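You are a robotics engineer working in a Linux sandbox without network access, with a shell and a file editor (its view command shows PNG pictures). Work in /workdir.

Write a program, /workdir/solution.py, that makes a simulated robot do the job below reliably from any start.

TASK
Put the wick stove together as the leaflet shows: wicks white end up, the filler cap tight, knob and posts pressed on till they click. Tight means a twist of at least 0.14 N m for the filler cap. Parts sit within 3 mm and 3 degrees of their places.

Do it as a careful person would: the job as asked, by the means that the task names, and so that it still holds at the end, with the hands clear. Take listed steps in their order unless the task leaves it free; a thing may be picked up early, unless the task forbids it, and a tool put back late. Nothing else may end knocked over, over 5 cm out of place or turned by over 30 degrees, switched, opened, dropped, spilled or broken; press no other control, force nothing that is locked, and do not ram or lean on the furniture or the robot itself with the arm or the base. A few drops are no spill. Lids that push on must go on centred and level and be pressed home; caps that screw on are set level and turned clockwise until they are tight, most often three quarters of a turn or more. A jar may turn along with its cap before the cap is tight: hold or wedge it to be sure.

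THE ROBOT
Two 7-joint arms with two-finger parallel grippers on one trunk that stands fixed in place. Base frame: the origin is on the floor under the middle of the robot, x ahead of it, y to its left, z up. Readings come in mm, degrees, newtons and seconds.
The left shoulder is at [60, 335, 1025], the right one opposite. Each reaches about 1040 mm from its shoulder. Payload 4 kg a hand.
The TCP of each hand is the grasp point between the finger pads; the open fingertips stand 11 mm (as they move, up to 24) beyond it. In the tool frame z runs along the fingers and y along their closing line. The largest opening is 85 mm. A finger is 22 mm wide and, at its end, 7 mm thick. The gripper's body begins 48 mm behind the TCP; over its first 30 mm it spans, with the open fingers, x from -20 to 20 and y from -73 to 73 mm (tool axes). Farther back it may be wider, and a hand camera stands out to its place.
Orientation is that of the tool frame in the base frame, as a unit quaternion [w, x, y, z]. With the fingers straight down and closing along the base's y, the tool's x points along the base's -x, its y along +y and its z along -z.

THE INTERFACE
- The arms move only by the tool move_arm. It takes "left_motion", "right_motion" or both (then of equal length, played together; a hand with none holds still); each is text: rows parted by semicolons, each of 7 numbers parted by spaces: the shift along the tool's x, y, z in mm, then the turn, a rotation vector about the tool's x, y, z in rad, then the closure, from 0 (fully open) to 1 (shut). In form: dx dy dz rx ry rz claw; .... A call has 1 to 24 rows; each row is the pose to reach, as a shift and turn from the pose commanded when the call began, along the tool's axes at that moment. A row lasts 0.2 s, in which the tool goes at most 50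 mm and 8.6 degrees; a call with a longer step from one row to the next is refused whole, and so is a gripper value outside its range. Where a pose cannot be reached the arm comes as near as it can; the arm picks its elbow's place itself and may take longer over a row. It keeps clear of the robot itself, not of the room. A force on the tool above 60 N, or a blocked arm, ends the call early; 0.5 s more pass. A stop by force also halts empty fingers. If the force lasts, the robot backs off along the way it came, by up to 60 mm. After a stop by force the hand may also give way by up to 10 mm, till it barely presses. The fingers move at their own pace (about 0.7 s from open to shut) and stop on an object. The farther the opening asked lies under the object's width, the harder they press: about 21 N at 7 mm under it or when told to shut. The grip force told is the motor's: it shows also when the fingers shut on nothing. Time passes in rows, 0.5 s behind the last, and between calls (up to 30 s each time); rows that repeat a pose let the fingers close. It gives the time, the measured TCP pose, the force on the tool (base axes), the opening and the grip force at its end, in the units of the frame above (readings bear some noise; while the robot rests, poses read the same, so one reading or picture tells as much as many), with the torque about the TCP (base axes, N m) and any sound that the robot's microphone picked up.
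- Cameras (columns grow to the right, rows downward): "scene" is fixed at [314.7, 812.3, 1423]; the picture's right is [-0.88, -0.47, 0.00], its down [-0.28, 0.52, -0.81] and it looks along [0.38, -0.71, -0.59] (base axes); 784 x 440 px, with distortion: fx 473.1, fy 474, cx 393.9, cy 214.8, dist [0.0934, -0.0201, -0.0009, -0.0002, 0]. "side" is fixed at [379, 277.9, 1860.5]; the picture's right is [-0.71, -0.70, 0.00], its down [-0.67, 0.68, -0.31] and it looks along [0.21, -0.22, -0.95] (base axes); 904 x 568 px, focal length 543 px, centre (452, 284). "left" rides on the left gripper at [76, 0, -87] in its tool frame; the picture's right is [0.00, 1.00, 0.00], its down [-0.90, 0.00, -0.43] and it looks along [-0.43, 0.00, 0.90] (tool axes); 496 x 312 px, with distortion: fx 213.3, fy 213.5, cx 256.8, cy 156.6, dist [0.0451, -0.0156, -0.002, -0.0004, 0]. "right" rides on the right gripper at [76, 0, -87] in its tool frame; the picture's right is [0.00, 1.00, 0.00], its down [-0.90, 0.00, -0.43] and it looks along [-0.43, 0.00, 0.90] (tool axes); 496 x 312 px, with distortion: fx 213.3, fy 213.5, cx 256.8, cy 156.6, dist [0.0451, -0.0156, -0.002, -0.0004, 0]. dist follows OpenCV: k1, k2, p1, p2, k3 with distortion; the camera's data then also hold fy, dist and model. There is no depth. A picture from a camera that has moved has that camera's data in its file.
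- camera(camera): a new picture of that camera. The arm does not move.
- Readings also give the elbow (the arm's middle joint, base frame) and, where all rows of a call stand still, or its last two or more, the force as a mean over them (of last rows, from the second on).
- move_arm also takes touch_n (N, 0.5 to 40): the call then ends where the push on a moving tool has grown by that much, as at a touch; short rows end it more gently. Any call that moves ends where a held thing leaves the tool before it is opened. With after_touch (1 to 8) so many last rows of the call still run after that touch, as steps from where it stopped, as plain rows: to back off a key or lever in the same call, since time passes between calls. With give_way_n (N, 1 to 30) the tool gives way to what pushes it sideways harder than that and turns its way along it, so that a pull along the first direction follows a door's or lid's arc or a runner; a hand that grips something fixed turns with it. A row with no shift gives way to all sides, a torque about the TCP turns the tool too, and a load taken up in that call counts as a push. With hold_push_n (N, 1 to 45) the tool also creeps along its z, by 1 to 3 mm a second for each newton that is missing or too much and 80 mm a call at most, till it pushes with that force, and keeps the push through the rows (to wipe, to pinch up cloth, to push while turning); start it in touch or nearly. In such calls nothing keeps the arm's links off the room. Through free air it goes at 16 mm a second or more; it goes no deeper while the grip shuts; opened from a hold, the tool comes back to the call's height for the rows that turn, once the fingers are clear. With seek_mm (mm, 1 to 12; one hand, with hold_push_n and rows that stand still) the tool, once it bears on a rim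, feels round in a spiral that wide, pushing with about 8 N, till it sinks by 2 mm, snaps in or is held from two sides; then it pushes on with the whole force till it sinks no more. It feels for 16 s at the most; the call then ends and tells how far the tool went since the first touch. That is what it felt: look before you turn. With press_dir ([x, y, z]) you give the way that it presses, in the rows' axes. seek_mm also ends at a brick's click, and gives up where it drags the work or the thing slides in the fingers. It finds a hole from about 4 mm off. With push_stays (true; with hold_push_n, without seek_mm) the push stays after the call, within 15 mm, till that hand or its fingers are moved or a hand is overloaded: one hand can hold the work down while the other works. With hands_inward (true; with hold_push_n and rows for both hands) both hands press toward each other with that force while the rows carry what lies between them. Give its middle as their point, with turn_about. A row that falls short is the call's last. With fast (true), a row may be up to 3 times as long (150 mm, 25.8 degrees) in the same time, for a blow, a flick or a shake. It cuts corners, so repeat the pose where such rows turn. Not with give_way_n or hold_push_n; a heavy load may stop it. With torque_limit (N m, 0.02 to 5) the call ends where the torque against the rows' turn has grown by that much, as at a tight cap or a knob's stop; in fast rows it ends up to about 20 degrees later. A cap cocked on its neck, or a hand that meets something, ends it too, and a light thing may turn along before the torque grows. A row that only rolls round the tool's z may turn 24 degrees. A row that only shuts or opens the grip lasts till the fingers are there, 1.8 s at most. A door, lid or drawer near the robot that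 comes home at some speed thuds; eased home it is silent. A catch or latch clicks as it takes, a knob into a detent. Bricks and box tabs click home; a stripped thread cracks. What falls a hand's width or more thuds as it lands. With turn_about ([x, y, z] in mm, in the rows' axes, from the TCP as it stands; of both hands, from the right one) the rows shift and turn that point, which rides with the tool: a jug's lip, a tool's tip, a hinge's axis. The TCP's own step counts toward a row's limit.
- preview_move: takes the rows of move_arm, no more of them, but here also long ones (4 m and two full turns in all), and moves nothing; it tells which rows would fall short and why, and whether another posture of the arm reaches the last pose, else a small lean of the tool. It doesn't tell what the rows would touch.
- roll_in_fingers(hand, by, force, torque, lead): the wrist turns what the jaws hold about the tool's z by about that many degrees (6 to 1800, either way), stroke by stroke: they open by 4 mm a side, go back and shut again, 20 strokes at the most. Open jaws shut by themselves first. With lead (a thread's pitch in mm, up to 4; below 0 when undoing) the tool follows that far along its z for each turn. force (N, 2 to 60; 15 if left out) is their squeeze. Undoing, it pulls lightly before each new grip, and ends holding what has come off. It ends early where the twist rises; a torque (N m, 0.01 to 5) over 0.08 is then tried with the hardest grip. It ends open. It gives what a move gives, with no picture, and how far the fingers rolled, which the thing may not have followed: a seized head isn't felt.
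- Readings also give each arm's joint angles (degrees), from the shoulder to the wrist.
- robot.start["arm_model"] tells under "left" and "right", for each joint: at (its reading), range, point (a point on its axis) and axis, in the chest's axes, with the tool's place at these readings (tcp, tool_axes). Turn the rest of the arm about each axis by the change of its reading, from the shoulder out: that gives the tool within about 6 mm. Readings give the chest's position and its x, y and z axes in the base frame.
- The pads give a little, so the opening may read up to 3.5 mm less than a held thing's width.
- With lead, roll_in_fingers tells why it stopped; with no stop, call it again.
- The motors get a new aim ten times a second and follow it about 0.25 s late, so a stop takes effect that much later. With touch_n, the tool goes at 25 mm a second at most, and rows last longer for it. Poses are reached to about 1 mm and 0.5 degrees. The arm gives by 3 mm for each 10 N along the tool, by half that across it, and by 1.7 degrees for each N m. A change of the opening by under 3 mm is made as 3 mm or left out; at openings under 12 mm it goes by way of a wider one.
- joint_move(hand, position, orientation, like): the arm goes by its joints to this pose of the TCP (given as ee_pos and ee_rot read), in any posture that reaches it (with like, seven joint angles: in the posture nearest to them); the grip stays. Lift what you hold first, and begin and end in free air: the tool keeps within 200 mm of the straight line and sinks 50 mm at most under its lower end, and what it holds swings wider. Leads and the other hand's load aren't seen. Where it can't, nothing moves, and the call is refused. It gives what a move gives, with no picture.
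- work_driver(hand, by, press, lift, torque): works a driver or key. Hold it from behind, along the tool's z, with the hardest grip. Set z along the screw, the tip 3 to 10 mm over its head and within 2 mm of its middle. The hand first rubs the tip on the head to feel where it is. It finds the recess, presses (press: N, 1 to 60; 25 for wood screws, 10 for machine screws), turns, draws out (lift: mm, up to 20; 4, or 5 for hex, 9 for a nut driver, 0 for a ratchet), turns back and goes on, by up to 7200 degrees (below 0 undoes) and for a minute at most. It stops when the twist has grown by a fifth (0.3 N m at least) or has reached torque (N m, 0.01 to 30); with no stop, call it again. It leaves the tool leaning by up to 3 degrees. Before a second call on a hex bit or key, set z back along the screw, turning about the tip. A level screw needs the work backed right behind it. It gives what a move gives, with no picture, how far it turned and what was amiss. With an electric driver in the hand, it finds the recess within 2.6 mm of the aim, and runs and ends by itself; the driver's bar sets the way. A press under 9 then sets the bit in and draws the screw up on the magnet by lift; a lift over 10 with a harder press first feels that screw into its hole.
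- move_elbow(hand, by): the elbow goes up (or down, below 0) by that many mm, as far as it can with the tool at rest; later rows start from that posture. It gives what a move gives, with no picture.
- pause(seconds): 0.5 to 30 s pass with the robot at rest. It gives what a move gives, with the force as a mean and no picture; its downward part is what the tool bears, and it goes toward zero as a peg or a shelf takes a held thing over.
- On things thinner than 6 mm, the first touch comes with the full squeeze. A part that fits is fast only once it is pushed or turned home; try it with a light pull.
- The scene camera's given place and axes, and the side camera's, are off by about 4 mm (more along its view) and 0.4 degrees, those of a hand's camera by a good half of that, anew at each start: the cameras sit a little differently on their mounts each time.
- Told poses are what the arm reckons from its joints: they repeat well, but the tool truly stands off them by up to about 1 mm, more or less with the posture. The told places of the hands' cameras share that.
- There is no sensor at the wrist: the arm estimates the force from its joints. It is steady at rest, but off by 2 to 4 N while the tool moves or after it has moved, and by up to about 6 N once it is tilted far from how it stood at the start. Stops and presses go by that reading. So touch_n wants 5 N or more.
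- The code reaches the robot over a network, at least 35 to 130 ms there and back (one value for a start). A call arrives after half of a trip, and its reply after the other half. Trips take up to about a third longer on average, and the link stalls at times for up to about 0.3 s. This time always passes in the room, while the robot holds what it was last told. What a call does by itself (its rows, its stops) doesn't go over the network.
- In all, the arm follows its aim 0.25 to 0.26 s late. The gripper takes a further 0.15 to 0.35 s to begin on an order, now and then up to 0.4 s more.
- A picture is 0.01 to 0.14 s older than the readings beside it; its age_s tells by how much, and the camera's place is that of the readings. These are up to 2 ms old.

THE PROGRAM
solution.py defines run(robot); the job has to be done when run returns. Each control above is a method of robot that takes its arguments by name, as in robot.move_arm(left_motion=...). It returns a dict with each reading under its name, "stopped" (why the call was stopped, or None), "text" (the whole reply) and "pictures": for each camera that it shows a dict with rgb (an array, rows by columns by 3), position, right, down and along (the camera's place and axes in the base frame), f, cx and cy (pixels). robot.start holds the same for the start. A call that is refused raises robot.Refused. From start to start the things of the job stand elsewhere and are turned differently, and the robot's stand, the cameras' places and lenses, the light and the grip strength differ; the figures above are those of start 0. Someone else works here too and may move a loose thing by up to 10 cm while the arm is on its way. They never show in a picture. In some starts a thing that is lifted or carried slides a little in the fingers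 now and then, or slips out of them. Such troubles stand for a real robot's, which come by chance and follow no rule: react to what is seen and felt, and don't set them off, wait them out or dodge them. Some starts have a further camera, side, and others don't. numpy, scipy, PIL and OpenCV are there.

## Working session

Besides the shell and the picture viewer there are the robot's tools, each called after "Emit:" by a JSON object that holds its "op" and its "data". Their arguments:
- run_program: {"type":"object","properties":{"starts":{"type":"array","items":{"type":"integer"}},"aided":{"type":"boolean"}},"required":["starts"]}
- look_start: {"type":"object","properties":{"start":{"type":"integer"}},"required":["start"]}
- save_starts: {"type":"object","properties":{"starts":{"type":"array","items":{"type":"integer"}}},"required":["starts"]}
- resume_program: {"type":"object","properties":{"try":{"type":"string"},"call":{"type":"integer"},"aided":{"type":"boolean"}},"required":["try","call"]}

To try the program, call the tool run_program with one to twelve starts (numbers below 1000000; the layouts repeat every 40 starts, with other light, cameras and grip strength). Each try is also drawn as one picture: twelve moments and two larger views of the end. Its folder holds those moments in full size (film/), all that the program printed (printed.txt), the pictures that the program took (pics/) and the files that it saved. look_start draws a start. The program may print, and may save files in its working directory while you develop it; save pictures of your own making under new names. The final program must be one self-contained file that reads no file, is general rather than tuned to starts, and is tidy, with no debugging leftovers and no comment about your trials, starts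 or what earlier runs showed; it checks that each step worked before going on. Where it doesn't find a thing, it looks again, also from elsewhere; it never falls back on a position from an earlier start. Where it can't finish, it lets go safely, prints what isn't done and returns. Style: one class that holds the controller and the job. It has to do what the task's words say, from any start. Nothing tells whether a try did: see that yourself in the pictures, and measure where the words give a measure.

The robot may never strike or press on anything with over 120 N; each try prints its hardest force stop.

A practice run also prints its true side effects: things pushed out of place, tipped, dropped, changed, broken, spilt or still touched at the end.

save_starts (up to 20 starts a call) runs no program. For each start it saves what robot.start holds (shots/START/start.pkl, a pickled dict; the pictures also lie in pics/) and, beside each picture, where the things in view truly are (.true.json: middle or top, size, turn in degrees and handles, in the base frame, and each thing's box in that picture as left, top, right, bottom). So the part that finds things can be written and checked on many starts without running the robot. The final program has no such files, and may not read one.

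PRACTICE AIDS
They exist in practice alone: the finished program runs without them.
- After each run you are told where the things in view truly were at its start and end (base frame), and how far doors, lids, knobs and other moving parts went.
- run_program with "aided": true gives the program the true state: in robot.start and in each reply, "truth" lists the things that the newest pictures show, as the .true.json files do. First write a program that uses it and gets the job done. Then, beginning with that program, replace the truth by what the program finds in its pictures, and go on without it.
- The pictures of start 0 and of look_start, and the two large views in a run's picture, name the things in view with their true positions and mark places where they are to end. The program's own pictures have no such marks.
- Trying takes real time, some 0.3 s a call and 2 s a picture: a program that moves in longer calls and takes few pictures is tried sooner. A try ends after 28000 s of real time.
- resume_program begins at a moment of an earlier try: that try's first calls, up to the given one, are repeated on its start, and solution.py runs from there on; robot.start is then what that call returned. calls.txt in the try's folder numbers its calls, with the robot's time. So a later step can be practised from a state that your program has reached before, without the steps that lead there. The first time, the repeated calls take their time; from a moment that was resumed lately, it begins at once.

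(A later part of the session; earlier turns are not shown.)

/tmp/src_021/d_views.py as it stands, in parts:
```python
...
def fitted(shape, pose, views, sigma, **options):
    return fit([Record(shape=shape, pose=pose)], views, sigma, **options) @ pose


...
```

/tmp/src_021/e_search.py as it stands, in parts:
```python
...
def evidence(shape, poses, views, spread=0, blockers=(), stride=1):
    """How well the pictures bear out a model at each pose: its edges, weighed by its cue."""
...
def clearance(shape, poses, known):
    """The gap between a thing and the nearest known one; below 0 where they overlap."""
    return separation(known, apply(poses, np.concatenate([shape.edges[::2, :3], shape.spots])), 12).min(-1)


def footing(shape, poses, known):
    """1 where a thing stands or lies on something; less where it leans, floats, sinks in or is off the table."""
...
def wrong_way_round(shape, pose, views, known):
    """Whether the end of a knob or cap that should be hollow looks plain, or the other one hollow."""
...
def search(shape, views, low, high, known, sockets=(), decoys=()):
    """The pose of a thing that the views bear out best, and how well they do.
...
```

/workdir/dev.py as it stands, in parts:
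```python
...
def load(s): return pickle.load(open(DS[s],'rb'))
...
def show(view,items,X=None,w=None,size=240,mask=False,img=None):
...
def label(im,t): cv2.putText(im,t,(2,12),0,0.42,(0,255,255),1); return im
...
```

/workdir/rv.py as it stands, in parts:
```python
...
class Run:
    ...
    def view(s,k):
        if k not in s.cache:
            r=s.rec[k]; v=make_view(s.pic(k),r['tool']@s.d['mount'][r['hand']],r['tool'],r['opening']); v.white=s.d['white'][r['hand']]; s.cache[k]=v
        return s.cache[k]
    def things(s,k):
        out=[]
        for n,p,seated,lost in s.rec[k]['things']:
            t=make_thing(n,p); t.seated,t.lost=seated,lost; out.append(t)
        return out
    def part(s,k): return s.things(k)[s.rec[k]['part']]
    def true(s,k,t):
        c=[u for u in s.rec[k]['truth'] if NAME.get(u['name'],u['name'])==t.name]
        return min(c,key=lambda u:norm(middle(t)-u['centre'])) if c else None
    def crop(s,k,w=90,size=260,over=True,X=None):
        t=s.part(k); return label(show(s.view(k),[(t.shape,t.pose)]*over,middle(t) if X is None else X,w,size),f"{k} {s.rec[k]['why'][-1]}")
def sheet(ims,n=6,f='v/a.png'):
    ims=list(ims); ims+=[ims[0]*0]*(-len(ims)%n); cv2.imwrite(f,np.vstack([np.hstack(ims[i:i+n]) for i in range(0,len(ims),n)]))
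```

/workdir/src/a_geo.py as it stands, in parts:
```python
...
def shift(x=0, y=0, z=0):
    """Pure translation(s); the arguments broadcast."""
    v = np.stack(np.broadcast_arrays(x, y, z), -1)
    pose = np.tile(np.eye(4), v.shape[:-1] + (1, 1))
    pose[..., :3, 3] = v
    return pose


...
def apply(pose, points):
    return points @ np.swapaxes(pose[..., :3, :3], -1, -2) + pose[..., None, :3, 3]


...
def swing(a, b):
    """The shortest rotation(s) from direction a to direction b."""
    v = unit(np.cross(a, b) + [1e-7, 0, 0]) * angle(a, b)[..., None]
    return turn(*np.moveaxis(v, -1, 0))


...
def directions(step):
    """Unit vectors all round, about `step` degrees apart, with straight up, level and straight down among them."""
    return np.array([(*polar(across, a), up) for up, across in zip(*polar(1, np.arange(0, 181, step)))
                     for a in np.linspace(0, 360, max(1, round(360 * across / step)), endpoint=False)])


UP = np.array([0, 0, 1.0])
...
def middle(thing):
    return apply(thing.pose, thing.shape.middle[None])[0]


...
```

Emit:
{"op": "run_program", "data": {"starts": [65,66,68,69,70,71,72,73], "aided": true}}

```text
start 65: the program ran to its end; ended at 1210 s after 582 calls; force stops 0; side effects: none; picture: runs/023_start65/film.png
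truly, at the start (base frame, mm): stove wick middle [434.0, 270.0, 774.0], turned -90.0 degrees; stove wick middle [434.0, 234.0, 774.0], turned -90.0 degrees; stove wick middle [434.0, 198.0, 774.0], turned -90.0 degrees; stove wick middle [434.0, 162.0, 774.0], turned -90.0 degrees; stove wick middle [474.0, 270.0, 774.0], turned -90.0 degrees; stove wick middle [474.0, 234.0, 774.0], turned -90.0 degrees; stove wick middle [474.0, 198.0, 774.0], turned -90.0 degrees; stove wick middle [474.0, 162.0, 774.0], turned -90.0 degrees; inner chimney middle [396.0, -71.0, 784.0], turned -51.0 degrees; outer chimney middle [702.0, -280.0, 787.0], turned -37.0 degrees; heat shield middle [652.0, -461.0, 793.0], turned -104.0 degrees; flame spreader middle [479.0, -202.0, 755.0], turned 158.0 degrees; pan support middle [681.0, 305.0, 752.0], turned 167.0 degrees; filler cap middle [416.0, 379.0, 750.0], turned -134.0 degrees; wick knob middle [602.0, -263.0, 750.0], turned -21.0 degrees; support post middle [554.0, -330.0, 824.0], turned -90.0 degrees
truly, at the end (base frame, mm): stove wick middle [649.0, -34.0, 836.0], turned -147.0 degrees; stove wick middle [600.0, -55.0, 836.0], turned -171.0 degrees; stove wick middle [579.0, -5.0, 836.0], turned 173.0 degrees; stove wick middle [629.0, 15.0, 836.0], turned -143.0 degrees; stove wick middle [629.0, -55.0, 836.0], turned -99.0 degrees; stove wick middle [579.0, -34.0, 836.0], turned -110.0 degrees; stove wick middle [600.0, 15.0, 836.0], turned 131.0 degrees; stove wick middle [650.0, -5.0, 836.0], turned -168.0 degrees; inner chimney middle [615.0, -19.0, 891.0], turned -140.0 degrees; outer chimney middle [615.0, -20.0, 894.0], turned -30.0 degrees; heat shield middle [614.0, -19.0, 901.0], turned -29.0 degrees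; flame spreader middle [615.0, -19.0, 940.0], turned 62.0 degrees; pan support middle [615.0, -21.0, 969.0], turned 150.0 degrees; filler cap middle [566.0, 64.0, 834.0], turned 95.0 degrees; wick knob middle [566.0, -103.0, 839.0], turned 105.0 degrees; support post middle [659.0, 58.0, 887.0], turned 10.0 degrees
knob: the fingers missed it.
The stove is put together.

start 66: the program ran to its end; ended at 1228 s after 597 calls; force stops 0; side effects: none; picture: runs/023_start66/film.png
truly, at the start (base frame, mm): stove wick middle [434.0, 320.0, 774.0], turned -90.0 degrees; stove wick middle [434.0, 284.0, 774.0], turned -90.0 degrees; stove wick middle [434.0, 248.0, 774.0], turned -90.0 degrees; stove wick middle [434.0, 212.0, 774.0], turned -90.0 degrees; stove wick middle [474.0, 320.0, 774.0], turned -90.0 degrees; stove wick middle [474.0, 284.0, 774.0], turned -90.0 degrees; stove wick middle [474.0, 248.0, 774.0], turned -90.0 degrees; stove wick middle [474.0, 212.0, 774.0], turned -90.0 degrees; inner chimney middle [423.0, -286.0, 784.0], turned 169.0 degrees; outer chimney middle [684.0, -170.0, 787.0], turned -90.0 degrees; heat shield middle [669.0, -315.0, 794.0], turned -90.0 degrees; flame spreader middle [403.0, -73.0, 755.0], turned -54.0 degrees; pan support middle [629.0, 305.0, 752.0], turned -90.0 degrees; filler cap middle [434.0, 447.0, 750.0], turned -72.0 degrees; wick knob middle [532.0, -206.0, 750.0], turned 76.0 degrees; support post middle [554.0, -280.0, 824.0], turned -90.0 degrees
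truly, at the end (base frame, mm): stove wick middle [650.0, 16.0, 836.0], turned -70.0 degrees; stove wick middle [600.0, -5.0, 836.0], turned -143.0 degrees; stove wick middle [579.0, 45.0, 836.0], turned -147.0 degrees; stove wick middle [629.0, 65.0, 836.0], turned -140.0 degrees; stove wick middle [629.0, -5.0, 836.0], turned 113.0 degrees; stove wick middle [579.0, 15.0, 836.0], turned -78.0 degrees; stove wick middle [600.0, 65.0, 836.0], turned -49.0 degrees; stove wick middle [650.0, 45.0, 836.0], turned -133.0 degrees; inner chimney middle [614.0, 31.0, 891.0], turned -130.0 degrees; outer chimney middle [614.0, 31.0, 894.0], turned -73.0 degrees; heat shield middle [613.0, 31.0, 907.0], turned -2.0 degrees; flame spreader middle [615.0, 32.0, 940.0], turned 103.0 degrees; pan support middle [615.0, 31.0, 970.0], turned -90.0 degrees; filler cap middle [566.0, 113.0, 834.0], turned 127.0 degrees; wick knob middle [566.0, -53.0, 839.0], turned 65.0 degrees; support post middle [659.0, 108.0, 887.0], turned 91.0 degrees
The stove is put together.

start 68: the program ran to its end; ended at 1442 s after 616 calls; force stops 0; side effects: none; picture: runs/023_start68/film.png
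truly, at the start (base frame, mm): stove wick middle [384.0, 370.0, 774.0], turned -90.0 degrees; stove wick middle [384.0, 334.0, 774.0], turned -90.0 degrees; stove wick middle [384.0, 298.0, 774.0], turned -90.0 degrees; stove wick middle [384.0, 262.0, 774.0], turned -90.0 degrees; stove wick middle [424.0, 370.0, 774.0], turned -90.0 degrees; stove wick middle [424.0, 334.0, 774.0], turned -90.0 degrees; stove wick middle [424.0, 298.0, 774.0], turned -90.0 degrees; stove wick middle [424.0, 262.0, 774.0], turned -90.0 degrees; inner chimney middle [460.0, -103.0, 784.0], turned -163.0 degrees; outer chimney middle [603.0, -108.0, 787.0], turned -177.0 degrees; heat shield middle [597.0, -320.0, 794.0], turned 80.0 degrees; flame spreader middle [427.0, -226.0, 755.0], turned -163.0 degrees; pan support middle [579.0, 416.0, 752.0], turned -75.0 degrees; filler cap middle [379.0, 453.0, 750.0], turned 15.0 degrees; wick knob middle [461.0, -361.0, 744.0], turned 134.0 degrees; support post middle [504.0, -230.0, 824.0], turned -90.0 degrees
truly, at the end (base frame, mm): stove wick middle [599.0, 66.0, 836.0], turned 167.0 degrees; stove wick middle [550.0, 45.0, 836.0], turned -56.0 degrees; stove wick middle [529.0, 95.0, 836.0], turned 133.0 degrees; stove wick middle [579.0, 115.0, 836.0], turned -20.0 degrees; stove wick middle [578.0, 44.0, 836.0], turned -57.0 degrees; stove wick middle [529.0, 66.0, 836.0], turned -172.0 degrees; stove wick middle [550.0, 115.0, 836.0], turned 20.0 degrees; stove wick middle [599.0, 94.0, 836.0], turned 4.0 degrees; inner chimney middle [564.0, 79.0, 891.0], turned -139.0 degrees; outer chimney middle [564.0, 80.0, 894.0], turned -129.0 degrees; heat shield middle [564.0, 79.0, 901.0], turned 77.0 degrees; flame spreader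 middle [564.0, 80.0, 940.0], turned -136.0 degrees; pan support middle [579.0, 416.0, 752.0], turned -75.0 degrees; filler cap middle [516.0, 163.0, 834.0], turned -75.0 degrees; wick knob middle [516.0, -3.0, 839.0], turned -105.0 degrees; support post middle [986.0, -261.0, 736.0], turned -20.0 degrees
post: it slipped out of the fingers.
post: it isn't where it seemed to be.
post: it isn't where it seemed to be.
post: the arm didn't get there.
post: the arm didn't get there.
post: the arm didn't get there.
post: the arm didn't get there.
post: the arm didn't get there.
post: it slipped out of the fingers.
Stopped: the post could not be fitted.
Not done: post, post, post, pan support.

start 69: the program ran to its end; ended at 1138 s after 534 calls; force stops 0; side effects: none; picture: runs/023_start69/film.png
truly, at the start (base frame, mm): stove wick middle [434.0, 270.0, 774.0], turned -90.0 degrees; stove wick middle [434.0, 234.0, 774.0], turned -90.0 degrees; stove wick middle [434.0, 198.0, 774.0], turned -90.0 degrees; stove wick middle [434.0, 162.0, 774.0], turned -90.0 degrees; stove wick middle [474.0, 270.0, 774.0], turned -90.0 degrees; stove wick middle [474.0, 234.0, 774.0], turned -90.0 degrees; stove wick middle [474.0, 198.0, 774.0], turned -90.0 degrees; stove wick middle [474.0, 162.0, 774.0], turned -90.0 degrees; inner chimney middle [481.0, -424.0, 784.0], turned -65.0 degrees; outer chimney middle [684.0, -220.0, 787.0], turned -90.0 degrees; heat shield middle [669.0, -365.0, 794.0], turned -90.0 degrees; flame spreader middle [567.0, -229.0, 755.0], turned -120.0 degrees; pan support middle [650.0, 298.0, 752.0], turned 98.0 degrees; filler cap middle [468.0, 433.0, 738.0], turned -27.0 degrees; wick knob middle [462.0, -72.0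, 750.0], turned 105.0 degrees; support post middle [554.0, -330.0, 824.0], turned -90.0 degrees
truly, at the end (base frame, mm): stove wick middle [650.0, -35.0, 836.0], turned -160.0 degrees; stove wick middle [600.0, -55.0, 836.0], turned -55.0 degrees; stove wick middle [580.0, -6.0, 836.0], turned 172.0 degrees; stove wick middle [629.0, 15.0, 836.0], turned -128.0 degrees; stove wick middle [629.0, -55.0, 836.0], turned -56.0 degrees; stove wick middle [579.0, -35.0, 836.0], turned -109.0 degrees; stove wick middle [600.0, 15.0, 836.0], turned 174.0 degrees; stove wick middle [650.0, -5.0, 836.0], turned -165.0 degrees; inner chimney middle [614.0, -20.0, 891.0], turned 36.0 degrees; outer chimney middle [614.0, -20.0, 894.0], turned -31.0 degrees; heat shield middle [615.0, -21.0, 901.0], turned -95.0 degrees; flame spreader middle [615.0, -20.0, 940.0], turned -83.0 degrees; pan support middle [615.0, -20.0, 969.0], turned 30.0 degrees; filler cap middle [566.0, 63.0, 834.0], turned 168.0 degrees; wick knob middle [566.0, -103.0, 839.0], turned -21.0 degrees; support post middle [659.0, 58.0, 887.0], turned 30.0 degrees
The stove is put together.

start 70: the program ran to its end; ended at 1624 s after 813 calls; force stops 0; side effects: none; picture: runs/023_start70/film.png
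truly, at the start (base frame, mm): stove wick middle [484.0, 270.0, 774.0], turned -90.0 degrees; stove wick middle [484.0, 234.0, 774.0], turned -90.0 degrees; stove wick middle [484.0, 198.0, 774.0], turned -90.0 degrees; stove wick middle [484.0, 162.0, 774.0], turned -90.0 degrees; stove wick middle [524.0, 270.0, 774.0], turned -90.0 degrees; stove wick middle [524.0, 234.0, 774.0], turned -90.0 degrees; stove wick middle [524.0, 198.0, 774.0], turned -90.0 degrees; stove wick middle [524.0, 162.0, 774.0], turned -90.0 degrees; inner chimney middle [531.0, -438.0, 784.0], turned -112.0 degrees; outer chimney middle [679.0, -227.0, 787.0], turned -98.0 degrees; heat shield middle [719.0, -365.0, 794.0], turned -90.0 degrees; flame spreader middle [486.0, -170.0, 755.0], turned 44.0 degrees; pan support middle [677.0, 232.0, 752.0], turned -93.0 degrees; filler cap middle [516.0, 426.0, 738.0], turned -8.0 degrees; wick knob middle [428.0, -320.0, 745.0], turned -97.0 degrees; support post middle [604.0, -330.0, 824.0], turned -90.0 degrees
truly, at the end (base frame, mm): stove wick middle [629.0, -5.0, 836.0], turned -142.0 degrees; stove wick middle [629.0, -34.0, 836.0], turned -69.0 degrees; inner chimney middle [665.0, -19.0, 891.0], turned -132.0 degrees; outer chimney middle [665.0, -20.0, 894.0], turned -45.0 degrees; heat shield middle [664.0, -19.0, 901.0], turned -25.0 degrees; flame spreader middle [665.0, -19.0, 940.0], turned 123.0 degrees; pan support middle [664.0, -19.0, 969.0], turned -90.0 degrees; filler cap middle [616.0, 63.0, 834.0], turned -170.0 degrees; wick knob middle [616.0, -103.0, 839.0], turned 146.0 degrees; support post middle [709.0, 58.0, 887.0], turned 69.0 degrees; support post middle [574.0, -20.0, 887.0], turned -19.0 degrees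; support post middle [709.0, -98.0, 887.0], turned -5.0 degrees; dish brush middle [50.0, -698.0, 930.0], turned -180.0 degrees
knob: it doesn't go onto its seat.
knob: it doesn't go onto its seat.
knob: it doesn't go onto its seat.
The stove is put together.

start 71: the program ran to its end; ended at 1310 s after 621 calls; force stops 0; side effects: none; picture: runs/023_start71/film.png
truly, at the start (base frame, mm): stove wick middle [434.0, 370.0, 774.0], turned -90.0 degrees; stove wick middle [434.0, 334.0, 774.0], turned -90.0 degrees; stove wick middle [434.0, 298.0, 774.0], turned -90.0 degrees; stove wick middle [434.0, 262.0, 774.0], turned -90.0 degrees; stove wick middle [474.0, 370.0, 774.0], turned -90.0 degrees; stove wick middle [474.0, 334.0, 774.0], turned -90.0 degrees; stove wick middle [474.0, 298.0, 774.0], turned -90.0 degrees; stove wick middle [474.0, 262.0, 774.0], turned -90.0 degrees; inner chimney middle [499.0, -86.0, 784.0], turned 180.0 degrees; outer chimney middle [684.0, -120.0, 787.0], turned -90.0 degrees; heat shield middle [669.0, -265.0, 794.0], turned -90.0 degrees; flame spreader middle [479.0, -295.0, 755.0], turned 3.0 degrees; pan support middle [634.0, 339.0, 752.0], turned 6.0 degrees; filler cap middle [443.0, 525.0, 744.0], turned -137.0 degrees; wick knob middle [504.0, -173.0, 750.0], turned -145.0 degrees; support post middle [554.0, -230.0, 824.0], turned -90.0 degrees
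truly, at the end (base frame, mm): stove wick middle [649.0, 65.0, 836.0], turned 176.0 degrees; stove wick middle [599.0, 45.0, 836.0], turned -151.0 degrees; stove wick middle [580.0, 95.0, 836.0], turned -62.0 degrees; stove wick middle [629.0, 116.0, 836.0], turned -139.0 degrees; stove wick middle [628.0, 45.0, 836.0], turned -77.0 degrees; stove wick middle [580.0, 66.0, 836.0], turned -84.0 degrees; stove wick middle [600.0, 115.0, 836.0], turned -168.0 degrees; stove wick middle [650.0, 95.0, 836.0], turned -110.0 degrees; inner chimney middle [615.0, 81.0, 891.0], turned -57.0 degrees; outer chimney middle [614.0, 80.0, 894.0], turned -50.0 degrees; heat shield middle [615.0, 81.0, 901.0], turned -14.0 degrees; flame spreader middle [615.0, 81.0, 940.0], turned 103.0 degrees; pan support middle [614.0, 81.0, 969.0], turned -90.0 degrees; filler cap middle [567.0, 164.0, 834.0], turned 57.0 degrees; wick knob middle [566.0, -3.0, 839.0], turned -120.0 degrees; support post middle [660.0, 158.0, 887.0], turned -127.0 degrees
knob: the fingers missed it.
The stove is put together.

start 72: the program ran to its end; ended at 1191 s after 549 calls; force stops 0; side effects: none; picture: runs/023_start72/film.png
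truly, at the start (base frame, mm): stove wick middle [534.0, 370.0, 774.0], turned -90.0 degrees; stove wick middle [534.0, 334.0, 774.0], turned -90.0 degrees; stove wick middle [534.0, 298.0, 774.0], turned -90.0 degrees; stove wick middle [534.0, 262.0, 774.0], turned -90.0 degrees; stove wick middle [574.0, 370.0, 774.0], turned -90.0 degrees; stove wick middle [574.0, 334.0, 774.0], turned -90.0 degrees; stove wick middle [574.0, 298.0, 774.0], turned -90.0 degrees; stove wick middle [574.0, 262.0, 774.0], turned -90.0 degrees; inner chimney middle [539.0, 130.0, 784.0], turned -166.0 degrees; outer chimney middle [784.0, -159.0, 787.0], turned 176.0 degrees; heat shield middle [751.0, -333.0, 794.0], turned 92.0 degrees; flame spreader middle [650.0, -115.0, 755.0], turned 133.0 degrees; pan support middle [704.0, 326.0, 752.0], turned 86.0 degrees; filler cap middle [590.0, 507.0, 750.0], turned -99.0 degrees; wick knob middle [567.0, -255.0, 750.0], turned -130.0 degrees; support post middle [654.0, -230.0, 824.0], turned -90.0 degrees
truly, at the end (base frame, mm): stove wick middle [749.0, 66.0, 836.0], turned -178.0 degrees; stove wick middle [700.0, 45.0, 836.0], turned -57.0 degrees; stove wick middle [679.0, 94.0, 836.0], turned 6.0 degrees; stove wick middle [729.0, 115.0, 836.0], turned -137.0 degrees; stove wick middle [729.0, 45.0, 836.0], turned 156.0 degrees; stove wick middle [679.0, 66.0, 836.0], turned -13.0 degrees; stove wick middle [700.0, 115.0, 836.0], turned -46.0 degrees; stove wick middle [750.0, 94.0, 836.0], turned -131.0 degrees; inner chimney middle [715.0, 80.0, 891.0], turned 138.0 degrees; outer chimney middle [714.0, 80.0, 894.0], turned -128.0 degrees; heat shield middle [714.0, 81.0, 901.0], turned 171.0 degrees; flame spreader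 middle [715.0, 81.0, 940.0], turned 153.0 degrees; pan support middle [714.0, 81.0, 969.0], turned 30.0 degrees; filler cap middle [666.0, 163.0, 834.0], turned 115.0 degrees; wick knob middle [667.0, -3.0, 839.0], turned -171.0 degrees; support post middle [759.0, 158.0, 887.0], turned -86.0 degrees
The stove is put together.

start 73: the program ran to its end; ended at 1171 s after 545 calls; force stops 0; side effects: none; picture: runs/023_start73/film.png
truly, at the start (base frame, mm): stove wick middle [484.0, 220.0, 774.0], turned -90.0 degrees; stove wick middle [484.0, 184.0, 774.0], turned -90.0 degrees; stove wick middle [484.0, 148.0, 774.0], turned -90.0 degrees; stove wick middle [484.0, 112.0, 774.0], turned -90.0 degrees; stove wick middle [524.0, 220.0, 774.0], turned -90.0 degrees; stove wick middle [524.0, 184.0, 774.0], turned -90.0 degrees; stove wick middle [524.0, 148.0, 774.0], turned -90.0 degrees; stove wick middle [524.0, 112.0, 774.0], turned -90.0 degrees; inner chimney middle [485.0, -130.0, 784.0], turned -179.0 degrees; outer chimney middle [778.0, -275.0, 787.0], turned 175.0 degrees; heat shield middle [711.0, -435.0, 794.0], turned 172.0 degrees; flame spreader middle [528.0, -513.0, 751.0], turned 100.0 degrees; pan support middle [688.0, 255.0, 752.0], turned 2.0 degrees; filler cap middle [499.0, 370.0, 745.0], turned 163.0 degrees; wick knob middle [496.0, -72.0, 750.0], turned 158.0 degrees; support post middle [604.0, -380.0, 824.0], turned -90.0 degrees
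truly, at the end (base frame, mm): stove wick middle [700.0, -84.0, 836.0], turned -153.0 degrees; stove wick middle [650.0, -105.0, 836.0], turned -127.0 degrees; stove wick middle [629.0, -55.0, 836.0], turned 176.0 degrees; stove wick middle [679.0, -35.0, 836.0], turned -170.0 degrees; stove wick middle [678.0, -105.0, 836.0], turned -94.0 degrees; stove wick middle [629.0, -84.0, 836.0], turned -110.0 degrees; stove wick middle [650.0, -35.0, 836.0], turned 170.0 degrees; stove wick middle [699.0, -55.0, 836.0], turned -137.0 degrees; inner chimney middle [664.0, -70.0, 891.0], turned 88.0 degrees; outer chimney middle [663.0, -70.0, 894.0], turned 179.0 degrees; heat shield middle [664.0, -70.0, 901.0], turned 163.0 degrees; flame spreader middle [665.0, -71.0, 940.0], turned -108.0 degrees; pan support middle [665.0, -70.0, 969.0], turned 30.0 degrees; filler cap middle [616.0, 13.0, 834.0], turned -2.0 degrees; wick knob middle [616.0, -153.0, 839.0], turned -44.0 degrees; support post middle [709.0, 8.0, 887.0], turned 0.0 degrees
The stove is put together.
```

```bash
cd /workdir && echo == 66; grep -A22 "locate heat shield" runs/023_start66/log.txt | cut -c1-200; echo == 68; grep -A60 -m1 "plan_fitting post" runs/023_start68/log.txt | cut -c1-230; echo == 70; head -75 runs/023_start70/log.txt | grep -v "tap True z9[5-9]" | cut -c1-200
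```

```text
== 66
434/86  locate heat shield [  54.4 -345.6   52.5] T0 {'ev': 0.21, 's': 0.34} err[ 0.  -0.   0.3] T0/0
434/86  plan_fitting heat shield right c1.4 w2/18 pitch15 at[-48.6  41.1 118.8] drop0
439/87  pick ev0.22 moved[ 0.1  0.1 -0.7] w2.3 f23.3 err[-0.1 -0.2 -0.4] T0/0
442/88    sight hold[-4.2  0.5 -2.2]r[-0.3 -2.1  0.2] err[ 4.4 -6.8  8.8] T2/6
446/89   register [-0.8 -0.1  0.6]r[0.  0.  0.2] err[ 3.2 -5.8  7.6] T0/6
448/89    tap True z118.1 F[-0.7, -0.8, -1.4]
451/89    tap True z116.4 F[-1.5, 2.0, 0.4]
454/89    tap True z116.5 F[-0.5, -0.6, 0.7]
457/89    tap True z116.3 F[-0.9, -1.2, 1.1]
460/89    tap True z117.1 F[-1.6, -1.1, -0.8]
463/89    tap True z115.6 F[0.0, -0.1, 0.2]
466/89    tap True z116.1 F[-0.4, -1.0, 0.8]
469/90    sight hold[-3.4 -0.8  9.2]r[ 0.5 -0.5 -0. ] err[ 3.1 -2.6 -4.9] T1/5
473/91   register [-0.7 -0.1  0.5]r[0.  0.  0.2] err[ 3.  -3.1 -4.6] T0/4
475/91    tap True z108.8 F[-1.1, -1.6, -2.0]
478/92  confirm ev0.24 misfit0.53 err[ 4.3 -1.5 -5.6] T2/5
484/94 locate post rack [ -60.7 -350.3   82. ] T0 {'ev': 0.24, 's': 0.28} 
504/102  plan_fitting post right c2.0 w12/28 pitch30 at[  2.3   4.  156.9] drop0 cpu14
509/103  pick ev0.3 moved[1.  0.9 0.2] w12.1 f28.1 err[0.2 0.5 0. ] T1/0
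515/104    sight hold[-2.  -0.5  0.4]r[ 0.2 -0.7 -0.1] err[-0.5  0.4 -0.4] T1/1
518/105   register [-0.4  1.3  0.5]r[-0. -0.  0.] err[0.9 0.5 0.5] T0/0
520/105    tap True z64.2 F[-1.4, -0.8, 0.5]
521/105    ! ['heard: snap']
== 68
460/100  plan_fitting post left c1.3 w12/28 pitch15 at[  0.    2.6 147.8] drop0
467/101  pick ev0.14 moved[ 0.4 -0.7 -0.1] w12.2 f27.6 err[-0.4 -0.5  0. ] T0/0
469/101    ! ['stopped in row 5 (left hand): the held thing left the tool']
469/101 TROUBLE bring>insert>travel it slipped out of the fingers {'ev': 0.14, 's': 0.21}
469/101   find_in_holes False {'ev': 0.14, 's': 0.21}
491/111 TROUBLE bring>locate it isn't where it seemed to be {'ev': 0.14, 's': 0.12}
495/113   find_in_holes False {'ev': 0.03, 's': 0.12}
519/123 TROUBLE bring>locate it isn't where it seemed to be {'ev': 0.03, 's': 0.15}
519/123  plan_fitting post right c1.3 w12/28 pitch15 at[  0.    2.6 147.8] drop0
526/124  pick ev0.17 moved[ 0.7 -1.1 -0.2] w12.2 f27.6 err[-482.3   -9.6   87.9] T1/90
528/124    ! ['right hand out of reach, approached as far as the arm can: row 13 (row 13: joint 4 at its end (1 is at the shoulder); short by 26.0 mm and 6.0 degrees)']
528/124 TROUBLE bring>insert>travel the arm didn't get there {'ev': 0.17, 's': 0.15}
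538/126   find_in_holes True {'ev': 0.03, 's': 0.15}
538/126  locate post [ -60.8 -349.    81.8] T0 {'ev': 0.03, 's': 0.15} err[-482.7   -9.2   87.9] T0/90
538/126  plan_fitting post right c1.3 w12/28 pitch15 at[ -1.3  -2.3 147.8] drop0
544/127  pick ev0.17 moved[ 0.1  0.  -0.1] w12.2 f27.8 err[-482.5   -9.2   87.8] T0/90
546/127    ! ['right hand out of reach, approached as far as the arm can: row 10 (row 10: joint 4 at its end (1 is at the shoulder); short by 12.0 mm and 3.0 degrees)']
546/127 TROUBLE bring>insert>travel the arm didn't get there {'ev': 0.17, 's': 0.15}
556/129   find_in_holes True {'ev': 0.02, 's': 0.15}
556/129  locate post [ -61.  -348.8   81.9] T0 {'ev': 0.02, 's': 0.15} err[-482.9   -9.    88. ] T0/90
556/129  plan_fitting post right c1.4 w12/28 pitch15 at[ -1.3  -2.3 147.8] drop0
562/130  pick ev0.19 moved[-0.2  0.1 -0.2] w12.2 f27.4 err[-482.9   -9.    87.8] T0/90
564/130    ! ['right hand out of reach, approached as far as the arm can: row 12 (row 12: joint 4 at its end (1 is at the shoulder); short by 18.0 mm and 4.0 degrees)']
564/130 TROUBLE bring>insert>travel the arm didn't get there {'ev': 0.19, 's': 0.15}
569/130  plan_fitting post right c1.3 w12/28 pitch15 at[  0.    2.6 147.8] drop0
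576/131  pick ev0.19 moved[-0.  -1.6 -0.1] w12.2 f28.0 err[-482.7  -49.8   88.1] T1/90
578/131    ! ['right hand out of reach, approached as far as the arm can: row 10 (row 10: joint 4 at its end (1 is at the shoulder); short by 6.0 mm and 1.0 degrees)']
578/131 TROUBLE bring>insert>travel the arm didn't get there {'ev': 0.19, 's': 0.15}
588/133   find_in_holes True {'ev': 0.3, 's': 0.15}
588/133  locate post [ -61.5 -389.7   81.6] T0 {'ev': 0.3, 's': 0.15} err[-483.3  -50.    87.7] T0/90
588/133  plan_fitting post right c1.4 w12/28 pitch15 at[  1.3  -2.3 147.8] drop0
594/134  pick ev0.16 moved[-0.5 -0.1 -0.3] w11.5 f27.8 err[-483.5  -50.    87.4] T0/90
596/134    ! ['right hand out of reach, approached as far as the arm can: row 11 (row 11: joint 4 at its end (1 is at the shoulder); short by 17.0 mm and 0.0 degrees)']
596/134 TROUBLE bring>insert>travel the arm didn't get there {'ev': 0.16, 's': 0.15}
606/136   find_in_holes True {'ev': 0.3, 's': 0.15}
606/136  locate post [ -60.4 -389.5   81.7] T0 {'ev': 0.3, 's': 0.15} err[-482.3  -49.8   87.9] T0/90
606/136  plan_fitting post right c1.4 w12/28 pitch15 at[ -0.   -2.6 147.8] drop0
612/137  pick ev0.16 moved[-0.2 -0.  -0.3] w11.5 f28.2 err[-482.3  -49.8   87.6] T0/90
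614/137    ! ['heard: thud', 'stopped in row 5 (right hand): the held thing left the tool']
614/137 TROUBLE bring>insert>travel it slipped out of the fingers {'ev': 0.16, 's': 0.15}
616/137 END t1441.8 real1329 cpu281 mem348
== 70
26/10 take_stock S[664.4 -19.3 742.5] yaw-0.1  cpu78
35/12  locate knob [-235.6 -300.9    1.8] T23 {'ev': 0, 's': 0.34} err[ 0.1 -0.5 -1.1] T23/38
35/12  plan_fitting knob right c1.6 w26/42 pitch15 at[ 8.7 -5.  25.2] drop0
42/13  pick ev0.3 moved[ 0.2  0.1 -0.2] w25.5 f26.0 err[ 0.3 -0.4 -1.3] T23/38
46/14    sight hold[-1.8 -0.1  7.9]r[ 0.   0.1 -0. ] err[ 0.3  1.7 -8. ] T0/63
49/15   register [-0.5 -0.9 -0.4]r[0.1 0.1 0.1] err[ 0.4  1.9 -8.5] T0/63
66/15    tap True z91.2 F[1.7, -3.7, 5.4]
72/16    sight hold[ 0.2  0.  -0.1]r[0.  0.4 0. ] err[ 0.1  1.9 -7.7] T0/63
75/17   register [-0.7 -0.9 -0.5]r[0.1 0.  0.1] err[-0.   1.7 -8.5] T0/62
92/17    tap True z91.5 F[-0.6, -2.7, 3.2]
97/17 TROUBLE bring>insert it doesn't go onto its seat {'ev': 0.3, 's': 0.34}
111/19  locate knob [-236.4 -302.8    1.4] T24 {'ev': 0.3, 's': 0.34} err[-0.7  0.6 -0.6] T24/42
111/19  plan_fitting knob right c1.4 w26/42 pitch0 at[ 5.3 -1.4 27.2] drop0
118/20  pick ev0.14 moved[ 0.  -0.3  0. ] w25.5 f25.5 err[-0.6  0.3 -0.5] T24/42
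122/21    sight hold[0.4 0.  0.6]r[ 0.  -0.1  0. ] err[ 1.1  0.9 -0.7] T0/66
125/22   register [-0.8 -0.8 -0.3]r[ 0.1 -0.1  0.1] err[ 0.9  0.9 -0.9] T0/66
127/22    tap True z103.3 F[2.6, 1.6, 2.3]
130/22    tap True z103.7 F[-0.4, -1.1, 1.4]
133/22    tap True z102.6 F[0.1, -1.2, 1.5]
136/22    tap True z102.4 F[1.7, -1.3, 3.5]
139/22    tap True z102.7 F[0.9, -0.7, 1.4]
142/22    tap True z102.8 F[0.9, 0.9, 1.3]
145/22    tap True z100.6 F[-0.9, 0.5, 0.9]
148/23    sight hold[-0.  -0.  -0.1]r[-0.  0. -0.] err[-0.   1.2 -1.3] T0/71
151/24   register [-0.7 -0.9 -0.4]r[ 0.1 -0.1  0. ] err[ 0.7  1.1 -1.1] T0/72
153/24    tap True z101.8 F[0.7, -1.5, 0.9]
156/24    tap True z102.2 F[-0.1, 0.0, 1.0]
159/24    tap True z101.2 F[1.1, 0.3, 1.4]
162/24    tap True z101.5 F[1.1, -0.4, 1.8]
165/24    tap True z101.9 F[0.3, -0.8, 2.8]
168/24    tap True z102.5 F[0.7, -0.5, 1.7]
171/24    tap True z100.5 F[-1.7, -0.4, 1.4]
173/24 TROUBLE bring>insert it doesn't go onto its seat {'ev': 0.14, 's': 0.34}
187/26  locate knob [-235.3 -304.1    2.7] T10 {'ev': 0.14, 's': 0.32} err[-0.2 -0.4  0.1] T10/50
187/26  plan_fitting knob right c1.6 w26/42 pitch0 at[ 7.1  1.9 29.1] drop0
194/27  pick ev0.17 moved[ 0.1  0.1 -1. ] w26.0 f25.6 err[-0.1 -0.3 -0.9] T10/50
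198/28    sight hold[0.4 0.1 5.2]r[-0.  -0.9  0. ] err[ 0.5  0.2 -5.5] T1/59
201/29   register [-0.9 -1.1 -0.5]r[ 0.1 -0.1  0. ] err[ 0.1  1.  -5.6] T0/61
218/29    tap True z94.2 F[0.6, -1.4, 2.4]
224/30    sight hold[0.5 0.1 0.7]r[-0.1  0.1  0. ] err[ 1.5  1.6 -5.2] T0/54
227/31   register [-0.8 -0.6 -0.2]r[ 0.1 -0.1  0.1] err[ 1.3  2.2 -5.3] T0/53
232/31    tap True z94.0 F[2.2, 0.1, 1.6]
244/31    tap True z91.4 F[2.1, 1.1, 1.6]
249/31 TROUBLE bring>insert it doesn't go onto its seat {'ev': 0.17, 's': 0.32}
284/41  locate knob [-235.4 -306.2    2.7] T39 {'ev': 0.17, 's': 0.33} err[ 0.8  0.5 -0.4] T39/48 cpu24
284/41  plan_fitting knob right c2.1 w26/42 pitch45 at[ 9.   0.  25.8] drop0
292/42  pick ev0.15 moved[ 0.1  0.2 -0.5] w25.5 f26.1 err[ 0.8  0.7 -1. ] T40/48
296/43    sight hold[-0.5 -0.  -0.5]r[-0.   0.7  0. ] err[-0.2  0.3  1. ] T1/9
299/44   register [-0.3 -0.6  0.3]r[0. 0. 0.] err[ 0.1 -0.2  1.4] T0/8
301/44    tap True z92.1 F[-0.9, -0.9, 1.7]
304/44    tap True z91.8 F[0.5, -1.9, -0.8]
307/44    tap True z100.4 F[0.2, -0.4, -0.6]
```

```bash
cd /workdir && python - <<'E'
from rv import *
R=Run('023_start68'); a=[label(show(R.view(k),[]),f'68/{k}') for k in (106,107,108)]
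R=Run('023_start66'); a+=[label(show(R.view(k),[(R.part(k).shape,R.part(k).pose)]*(k!=93)),f'66/{k}') for k in (88,90,92)]
sheet(a,3)
E
python -c "
import json,glob
for s in (0,5,17,28):
    for f in sorted(glob.glob(f'/workdir/shots/{s}/**/*.true.json',recursive=True)):
        d=json.load(open(f)); d=d['things'] if isinstance(d,dict) else d
        print(s,f[-20:],[(t['name'],t.get('centre'),t.get('size')) for t in d if not any(w in t['name'] for w in ('wick','chimney','shield','spreader','support','cap'))])
"
```

```text
0 s/000_left.true.json []
0 /000_right.true.json []
0 /000_scene.true.json []
0 s/000_side.true.json []
5 s/000_left.true.json []
5 /000_right.true.json []
5 /000_scene.true.json []
5 s/000_side.true.json []
17 s/000_left.true.json []
17 /000_right.true.json []
17 /000_scene.true.json []
17 s/000_side.true.json []
28 s/000_left.true.json []
28 /000_right.true.json []
28 /000_scene.true.json []
28 s/000_side.true.json []
```

View /workdir/v/a.png

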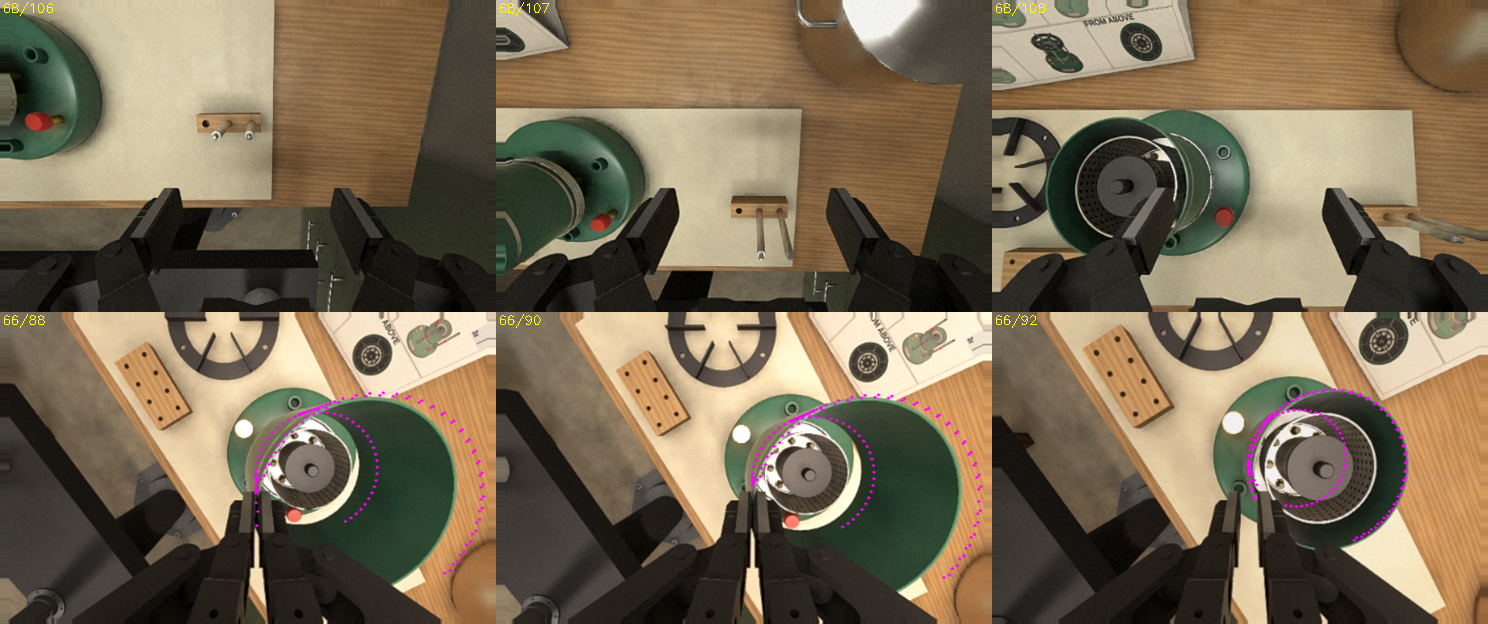

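```bash
cd /workdir && python - <<'E'
from rv import *
R=Run('023_start70'); P=R.part(13); X=middle(P)
a=[R.crop(k,50,300,False,X) for k in (11,12,13)]+[R.crop(14,50,300,False)]+[R.crop(k,50,300,False,X) for k in (18,)]
a+=[label(show(R.view(k),[(P.shape,P.pose)],X,50,300),str(k)) for k in (11,12,13)]+[R.crop(14,50,300,True)]+[R.crop(19,50,300,False,X)]
sheet(a,5)
print(P.pose, R.true(13,P))
for k in (11,12,13): print(R.view(k).eye-X)
E
```

```text
[[   0.93    0.08    0.35  425.8 ]
 [  -0.15    0.97    0.17 -321.63]
 [  -0.32   -0.21    0.92  736.44]
 [   0.      0.      0.      1.  ]] {'name': 'wick knob', 'centre': [428.0, -320.0, 745.0], 'size': [26.0, 26.0, 17.0], 'yaw': -97.0, 'tilt': 38, 'foot_top_z': [729.0, 760.0]}
[ 87.87   0.4  164.17]
[-20.82  83.56 165.28]
[ 84.89  24.57 144.13]
```

View /workdir/v/a.png

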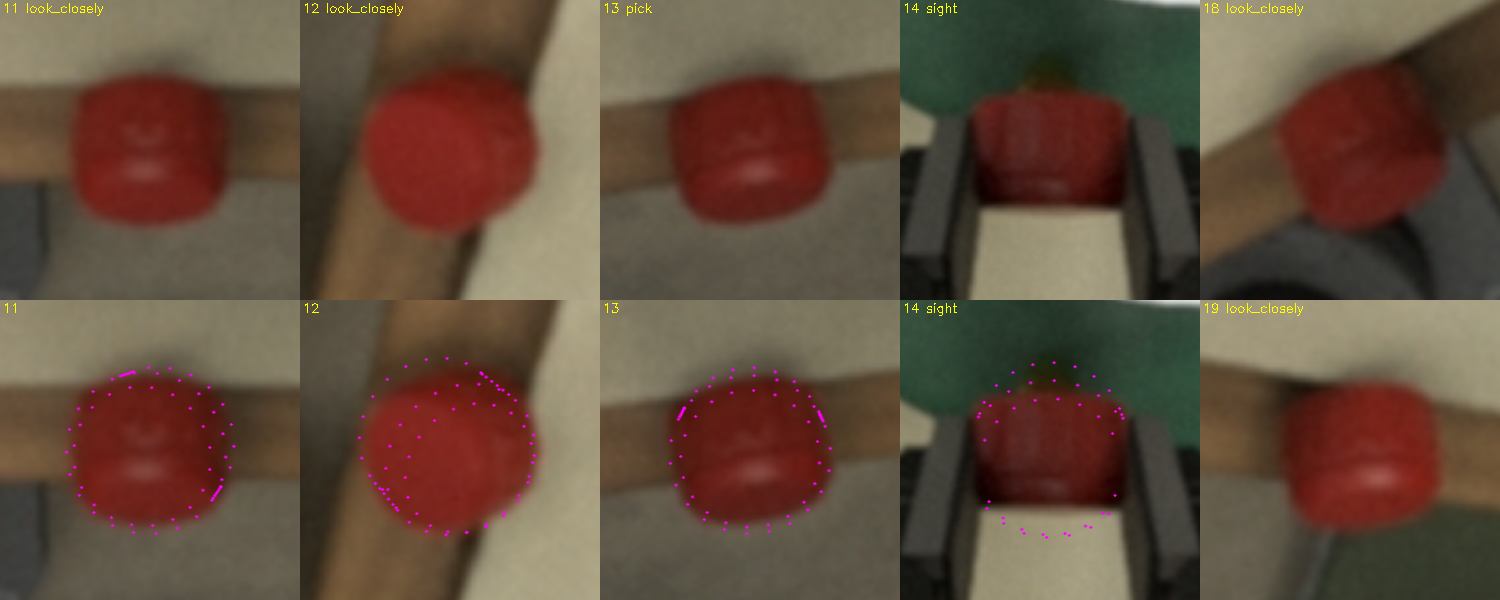

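```bash
cd /workdir && cat > w5.py <<'E'
from rv import *
import time
R=Run('023_start70'); P=R.part(13); sh=P.shape; X=middle(P); known=[t for t in R.things(13) if t.name!='knob']
for ks in ((11,12),(18,19),(25,26),(40,41)):
    V=[R.view(k) for k in ks]; t0=time.time(); out=[]
    for ax in directions(25):
        p=shift(*X)@swing(UP,ax)@shift(*-sh.middle); p=fitted(sh,p,V,[5,5,5,10,10,10],blockers=known)
        out.append((evidence(sh,p,V,0,known),footing(sh,p,known),wrong_way_round(sh,p,V,known),p[:3,2],apply(p,sh.middle[None])[0],clearance(sh,p,known)))
    out.sort(key=lambda o:-o[0]); print(ks,f'{time.time()-t0:.1f}s')
    for o in out[:6]: print('  %.3f f%.2f'%o[:2],o[2],np.round(o[3]*10).astype(int),o[4],'gap%.1f'%o[5])
    lo,hi=X-[60,60,0],X+[60,60,0]; lo[2]=730.5; hi[2]=742.5
    p,s=search(sh,V,lo,hi,known); print('  search %.3f'%s,np.round(p[:3,2]*10), evidence(sh,p,V,0,known))
E
python w5.py
```

```text
(11, 12) 1.3s
  0.352 f0.98 False [ 2  0 10] [ 429.29 -320.28  743.39] gap-1.3
  0.351 f0.99 False [3 1 9] [ 428.92 -320.09  744.17] gap0.6
  0.349 f0.98 False [2 4 9] [ 428.93 -320.54  743.83] gap-0.6
  0.348 f0.97 True [ 6  2 -8] [ 429.5  -320.17  743.23] gap-1.0
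  0.342 f0.95 False [3 6 7] [ 429.38 -320.29  743.91] gap-1.4
  0.336 f0.94 True [-3 -8 -5] [ 428.52 -321.22  742.42] gap-1.9
  search 0.330 [2. 3. 9.] 0.34933262548078176
(18, 19) 1.3s
  0.359 f0.99 False [4 1 9] [ 428.21 -321.98  744.12] gap0.4
  0.334 f0.99 False [3 3 9] [ 428.52 -321.79  744.77] gap0.6
  0.331 f0.98 False [4 4 8] [ 428.36 -321.86  744.6 ] gap-0.4
  0.326 f0.98 False [ 5 -1  8] [ 428.27 -321.61  744.52] gap-0.6
  0.314 f0.95 True [-4 -3 -9] [ 426.98 -322.68  741.25] gap-1.8
  0.312 f0.98 False [ 1  0 10] [ 428.58 -321.82  743.64] gap-1.1
  search 0.349 [4. 1. 9.] 0.3697219928388121
(25, 26) 1.3s
  0.344 f0.98 True [ 3 -5  8] [ 429.73 -323.47  745.78] gap-0.5
  0.338 f0.98 True [ 4 -5  8] [ 429.78 -323.46  745.67] gap-0.6
  0.336 f0.98 True [-3  3 -9] [ 428.84 -323.12  742.31] gap-0.8
  0.333 f0.96 False [ 1  1 10] [ 429.16 -323.32  744.15] gap-1.7
  0.332 f0.98 True [-3  5 -8] [ 429.04 -322.59  744.29] gap-0.4
  0.330 f1.00 False [ 3  1 10] [ 429.4  -322.98  744.01] gap-0.2
  search 0.323 [ 2. -0. 10.] 0.3445259664587159
(40, 41) 1.3s
  0.359 f0.95 False [-7  0  7] [ 428.65 -325.44  744.26] gap-1.5
  0.339 f0.94 True [ 7  2 -7] [ 430.2  -324.51  743.4 ] gap-1.7
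  0.334 f0.96 False [-7  2  7] [ 428.41 -324.82  744.86] gap-1.0
  0.328 f0.97 False [-5  2  9] [ 428.93 -325.48  744.73] gap-1.0
  0.326 f0.89 False [-4 -2  9] [ 429.06 -324.95  743.86] gap-3.0
  0.325 f0.97 True [-2  4 -9] [ 428.62 -324.63  744.06] gap-1.2
  search 0.320 [-7. -0.  7.] 0.3498017715853302
```

```bash
cd /workdir && cat z13.py; cat > w6.py <<'E'
from rv import *
# collect close-view cases of small parts
cases=[]
for d in sorted(glob.glob('runs/0[12][0-9]_*')):
    if not os.path.exists(d+'/rec.pkl') or int(d[5:8])<15: continue
    try: R=Run(d[5:])
    except Exception as e: continue
    for k,r in R.rec.items():
        if r['why'][-1:]==('look_closely',) and k+1 in R.rec and R.rec[k+1]['why']==r['why'] and R.rec.get(k-1,{}).get('why')!=r['why'] and r['part']<len(r['things']):
            P=R.part(k)
            if P.name not in ('knob','filler cap','flame spreader','inner chimney','outer chimney','heat shield'): continue
            u=R.true(k+1,P)
            if u is None or norm(middle(P)-u['centre'])>40: continue
            if u['tilt']<3 and (len(cases)%5 or P.name not in('knob','filler cap')): 
                continue
            cases.append((d[5:],k,P.name,u))
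pickle.dump(cases,open('/tmp/cases.pkl','wb'))
from collections import Counter
print(Counter((c[2],c[3]['tilt']>=3) for c in cases))
print([(c[0][6:],c[2][:4],c[3]['tilt']) for c in cases if c[3]['tilt']>=3 and c[2] in('knob','filler cap')])
E
python w6.py
```

```text
exec(open('z9.py').read().split('def mouth')[0])
import sys
for i,(tag,k,t,u,V,known) in enumerate(cases()):
    if u['tilt']==0 and i%4: continue
    c=middle(t); P,sc=search(t.shape,V,np.r_[c[:2]-60,730],np.r_[c[:2]+60,742],known)
    print(tag,k,t.name[:4],u['tilt'],f"T{angle(P[:3,2],UP):.0f} vs old {angle(P[:3,2],t.pose[:3,2]):.0f} {sc:.2f}",flush=True)Traceback (most recent call last):
  File "/workdir/w6.py", line 9, in <module>
    if r['why'][-1:]==('look_closely',) and k+1 in R.rec and R.rec[k+1]['why']==r['why'] and R.rec.get(k-1,{}).get('why')!=r['why'] and r['part']<len(r['things']):
                                                                                                                                        ^^^^^^^^^^^^^^^^^^^^^^^^^^
TypeError: '<' not supported between instances of 'NoneType' and 'int'
```

```bash
cd /workdir && sed -i "s/and r\['part'\]<len/and r.get('part') is not None and r['part']<len/" w6.py && python w6.py
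```

```text
Counter({('filler cap', True): 24, ('knob', True): 16, ('heat shield', True): 6, ('knob', False): 5, ('flame spreader', True): 5, ('outer chimney', True): 5, ('filler cap', False): 4, ('inner chimney', True): 4})
[('art5', 'knob', 86), ('art9', 'knob', 40), ('art9', 'knob', 90), ('art9', 'fill', 180), ('art9', 'fill', 90), ('art38', 'fill', 180), ('art38', 'fill', 90), ('art38', 'fill', 90), ('art38', 'fill', 90), ('art38', 'fill', 90), ('art38', 'fill', 90), ('art38', 'fill', 90), ('art38', 'fill', 90), ('art38', 'fill', 90), ('art5', 'knob', 86), ('art6', 'fill', 28), ('art9', 'knob', 40), ('art9', 'fill', 180), ('art9', 'fill', 90), ('art14', 'knob', 39), ('art17', 'knob', 39), ('art17', 'fill', 29), ('art2', 'fill', 27), ('art38', 'fill', 180), ('art38', 'fill', 180), ('art38', 'fill', 90), ('art7', 'fill', 27), ('art2', 'knob', 180), ('art2', 'knob', 86), ('art2', 'fill', 27), ('art22', 'knob', 86), ('art23', 'knob', 32), ('art8', 'fill', 35), ('art68', 'knob', 37), ('art70', 'knob', 38), ('art70', 'knob', 42), ('art70', 'knob', 50), ('art70', 'knob', 48), ('art71', 'fill', 26), ('art73', 'fill', 33)]
```

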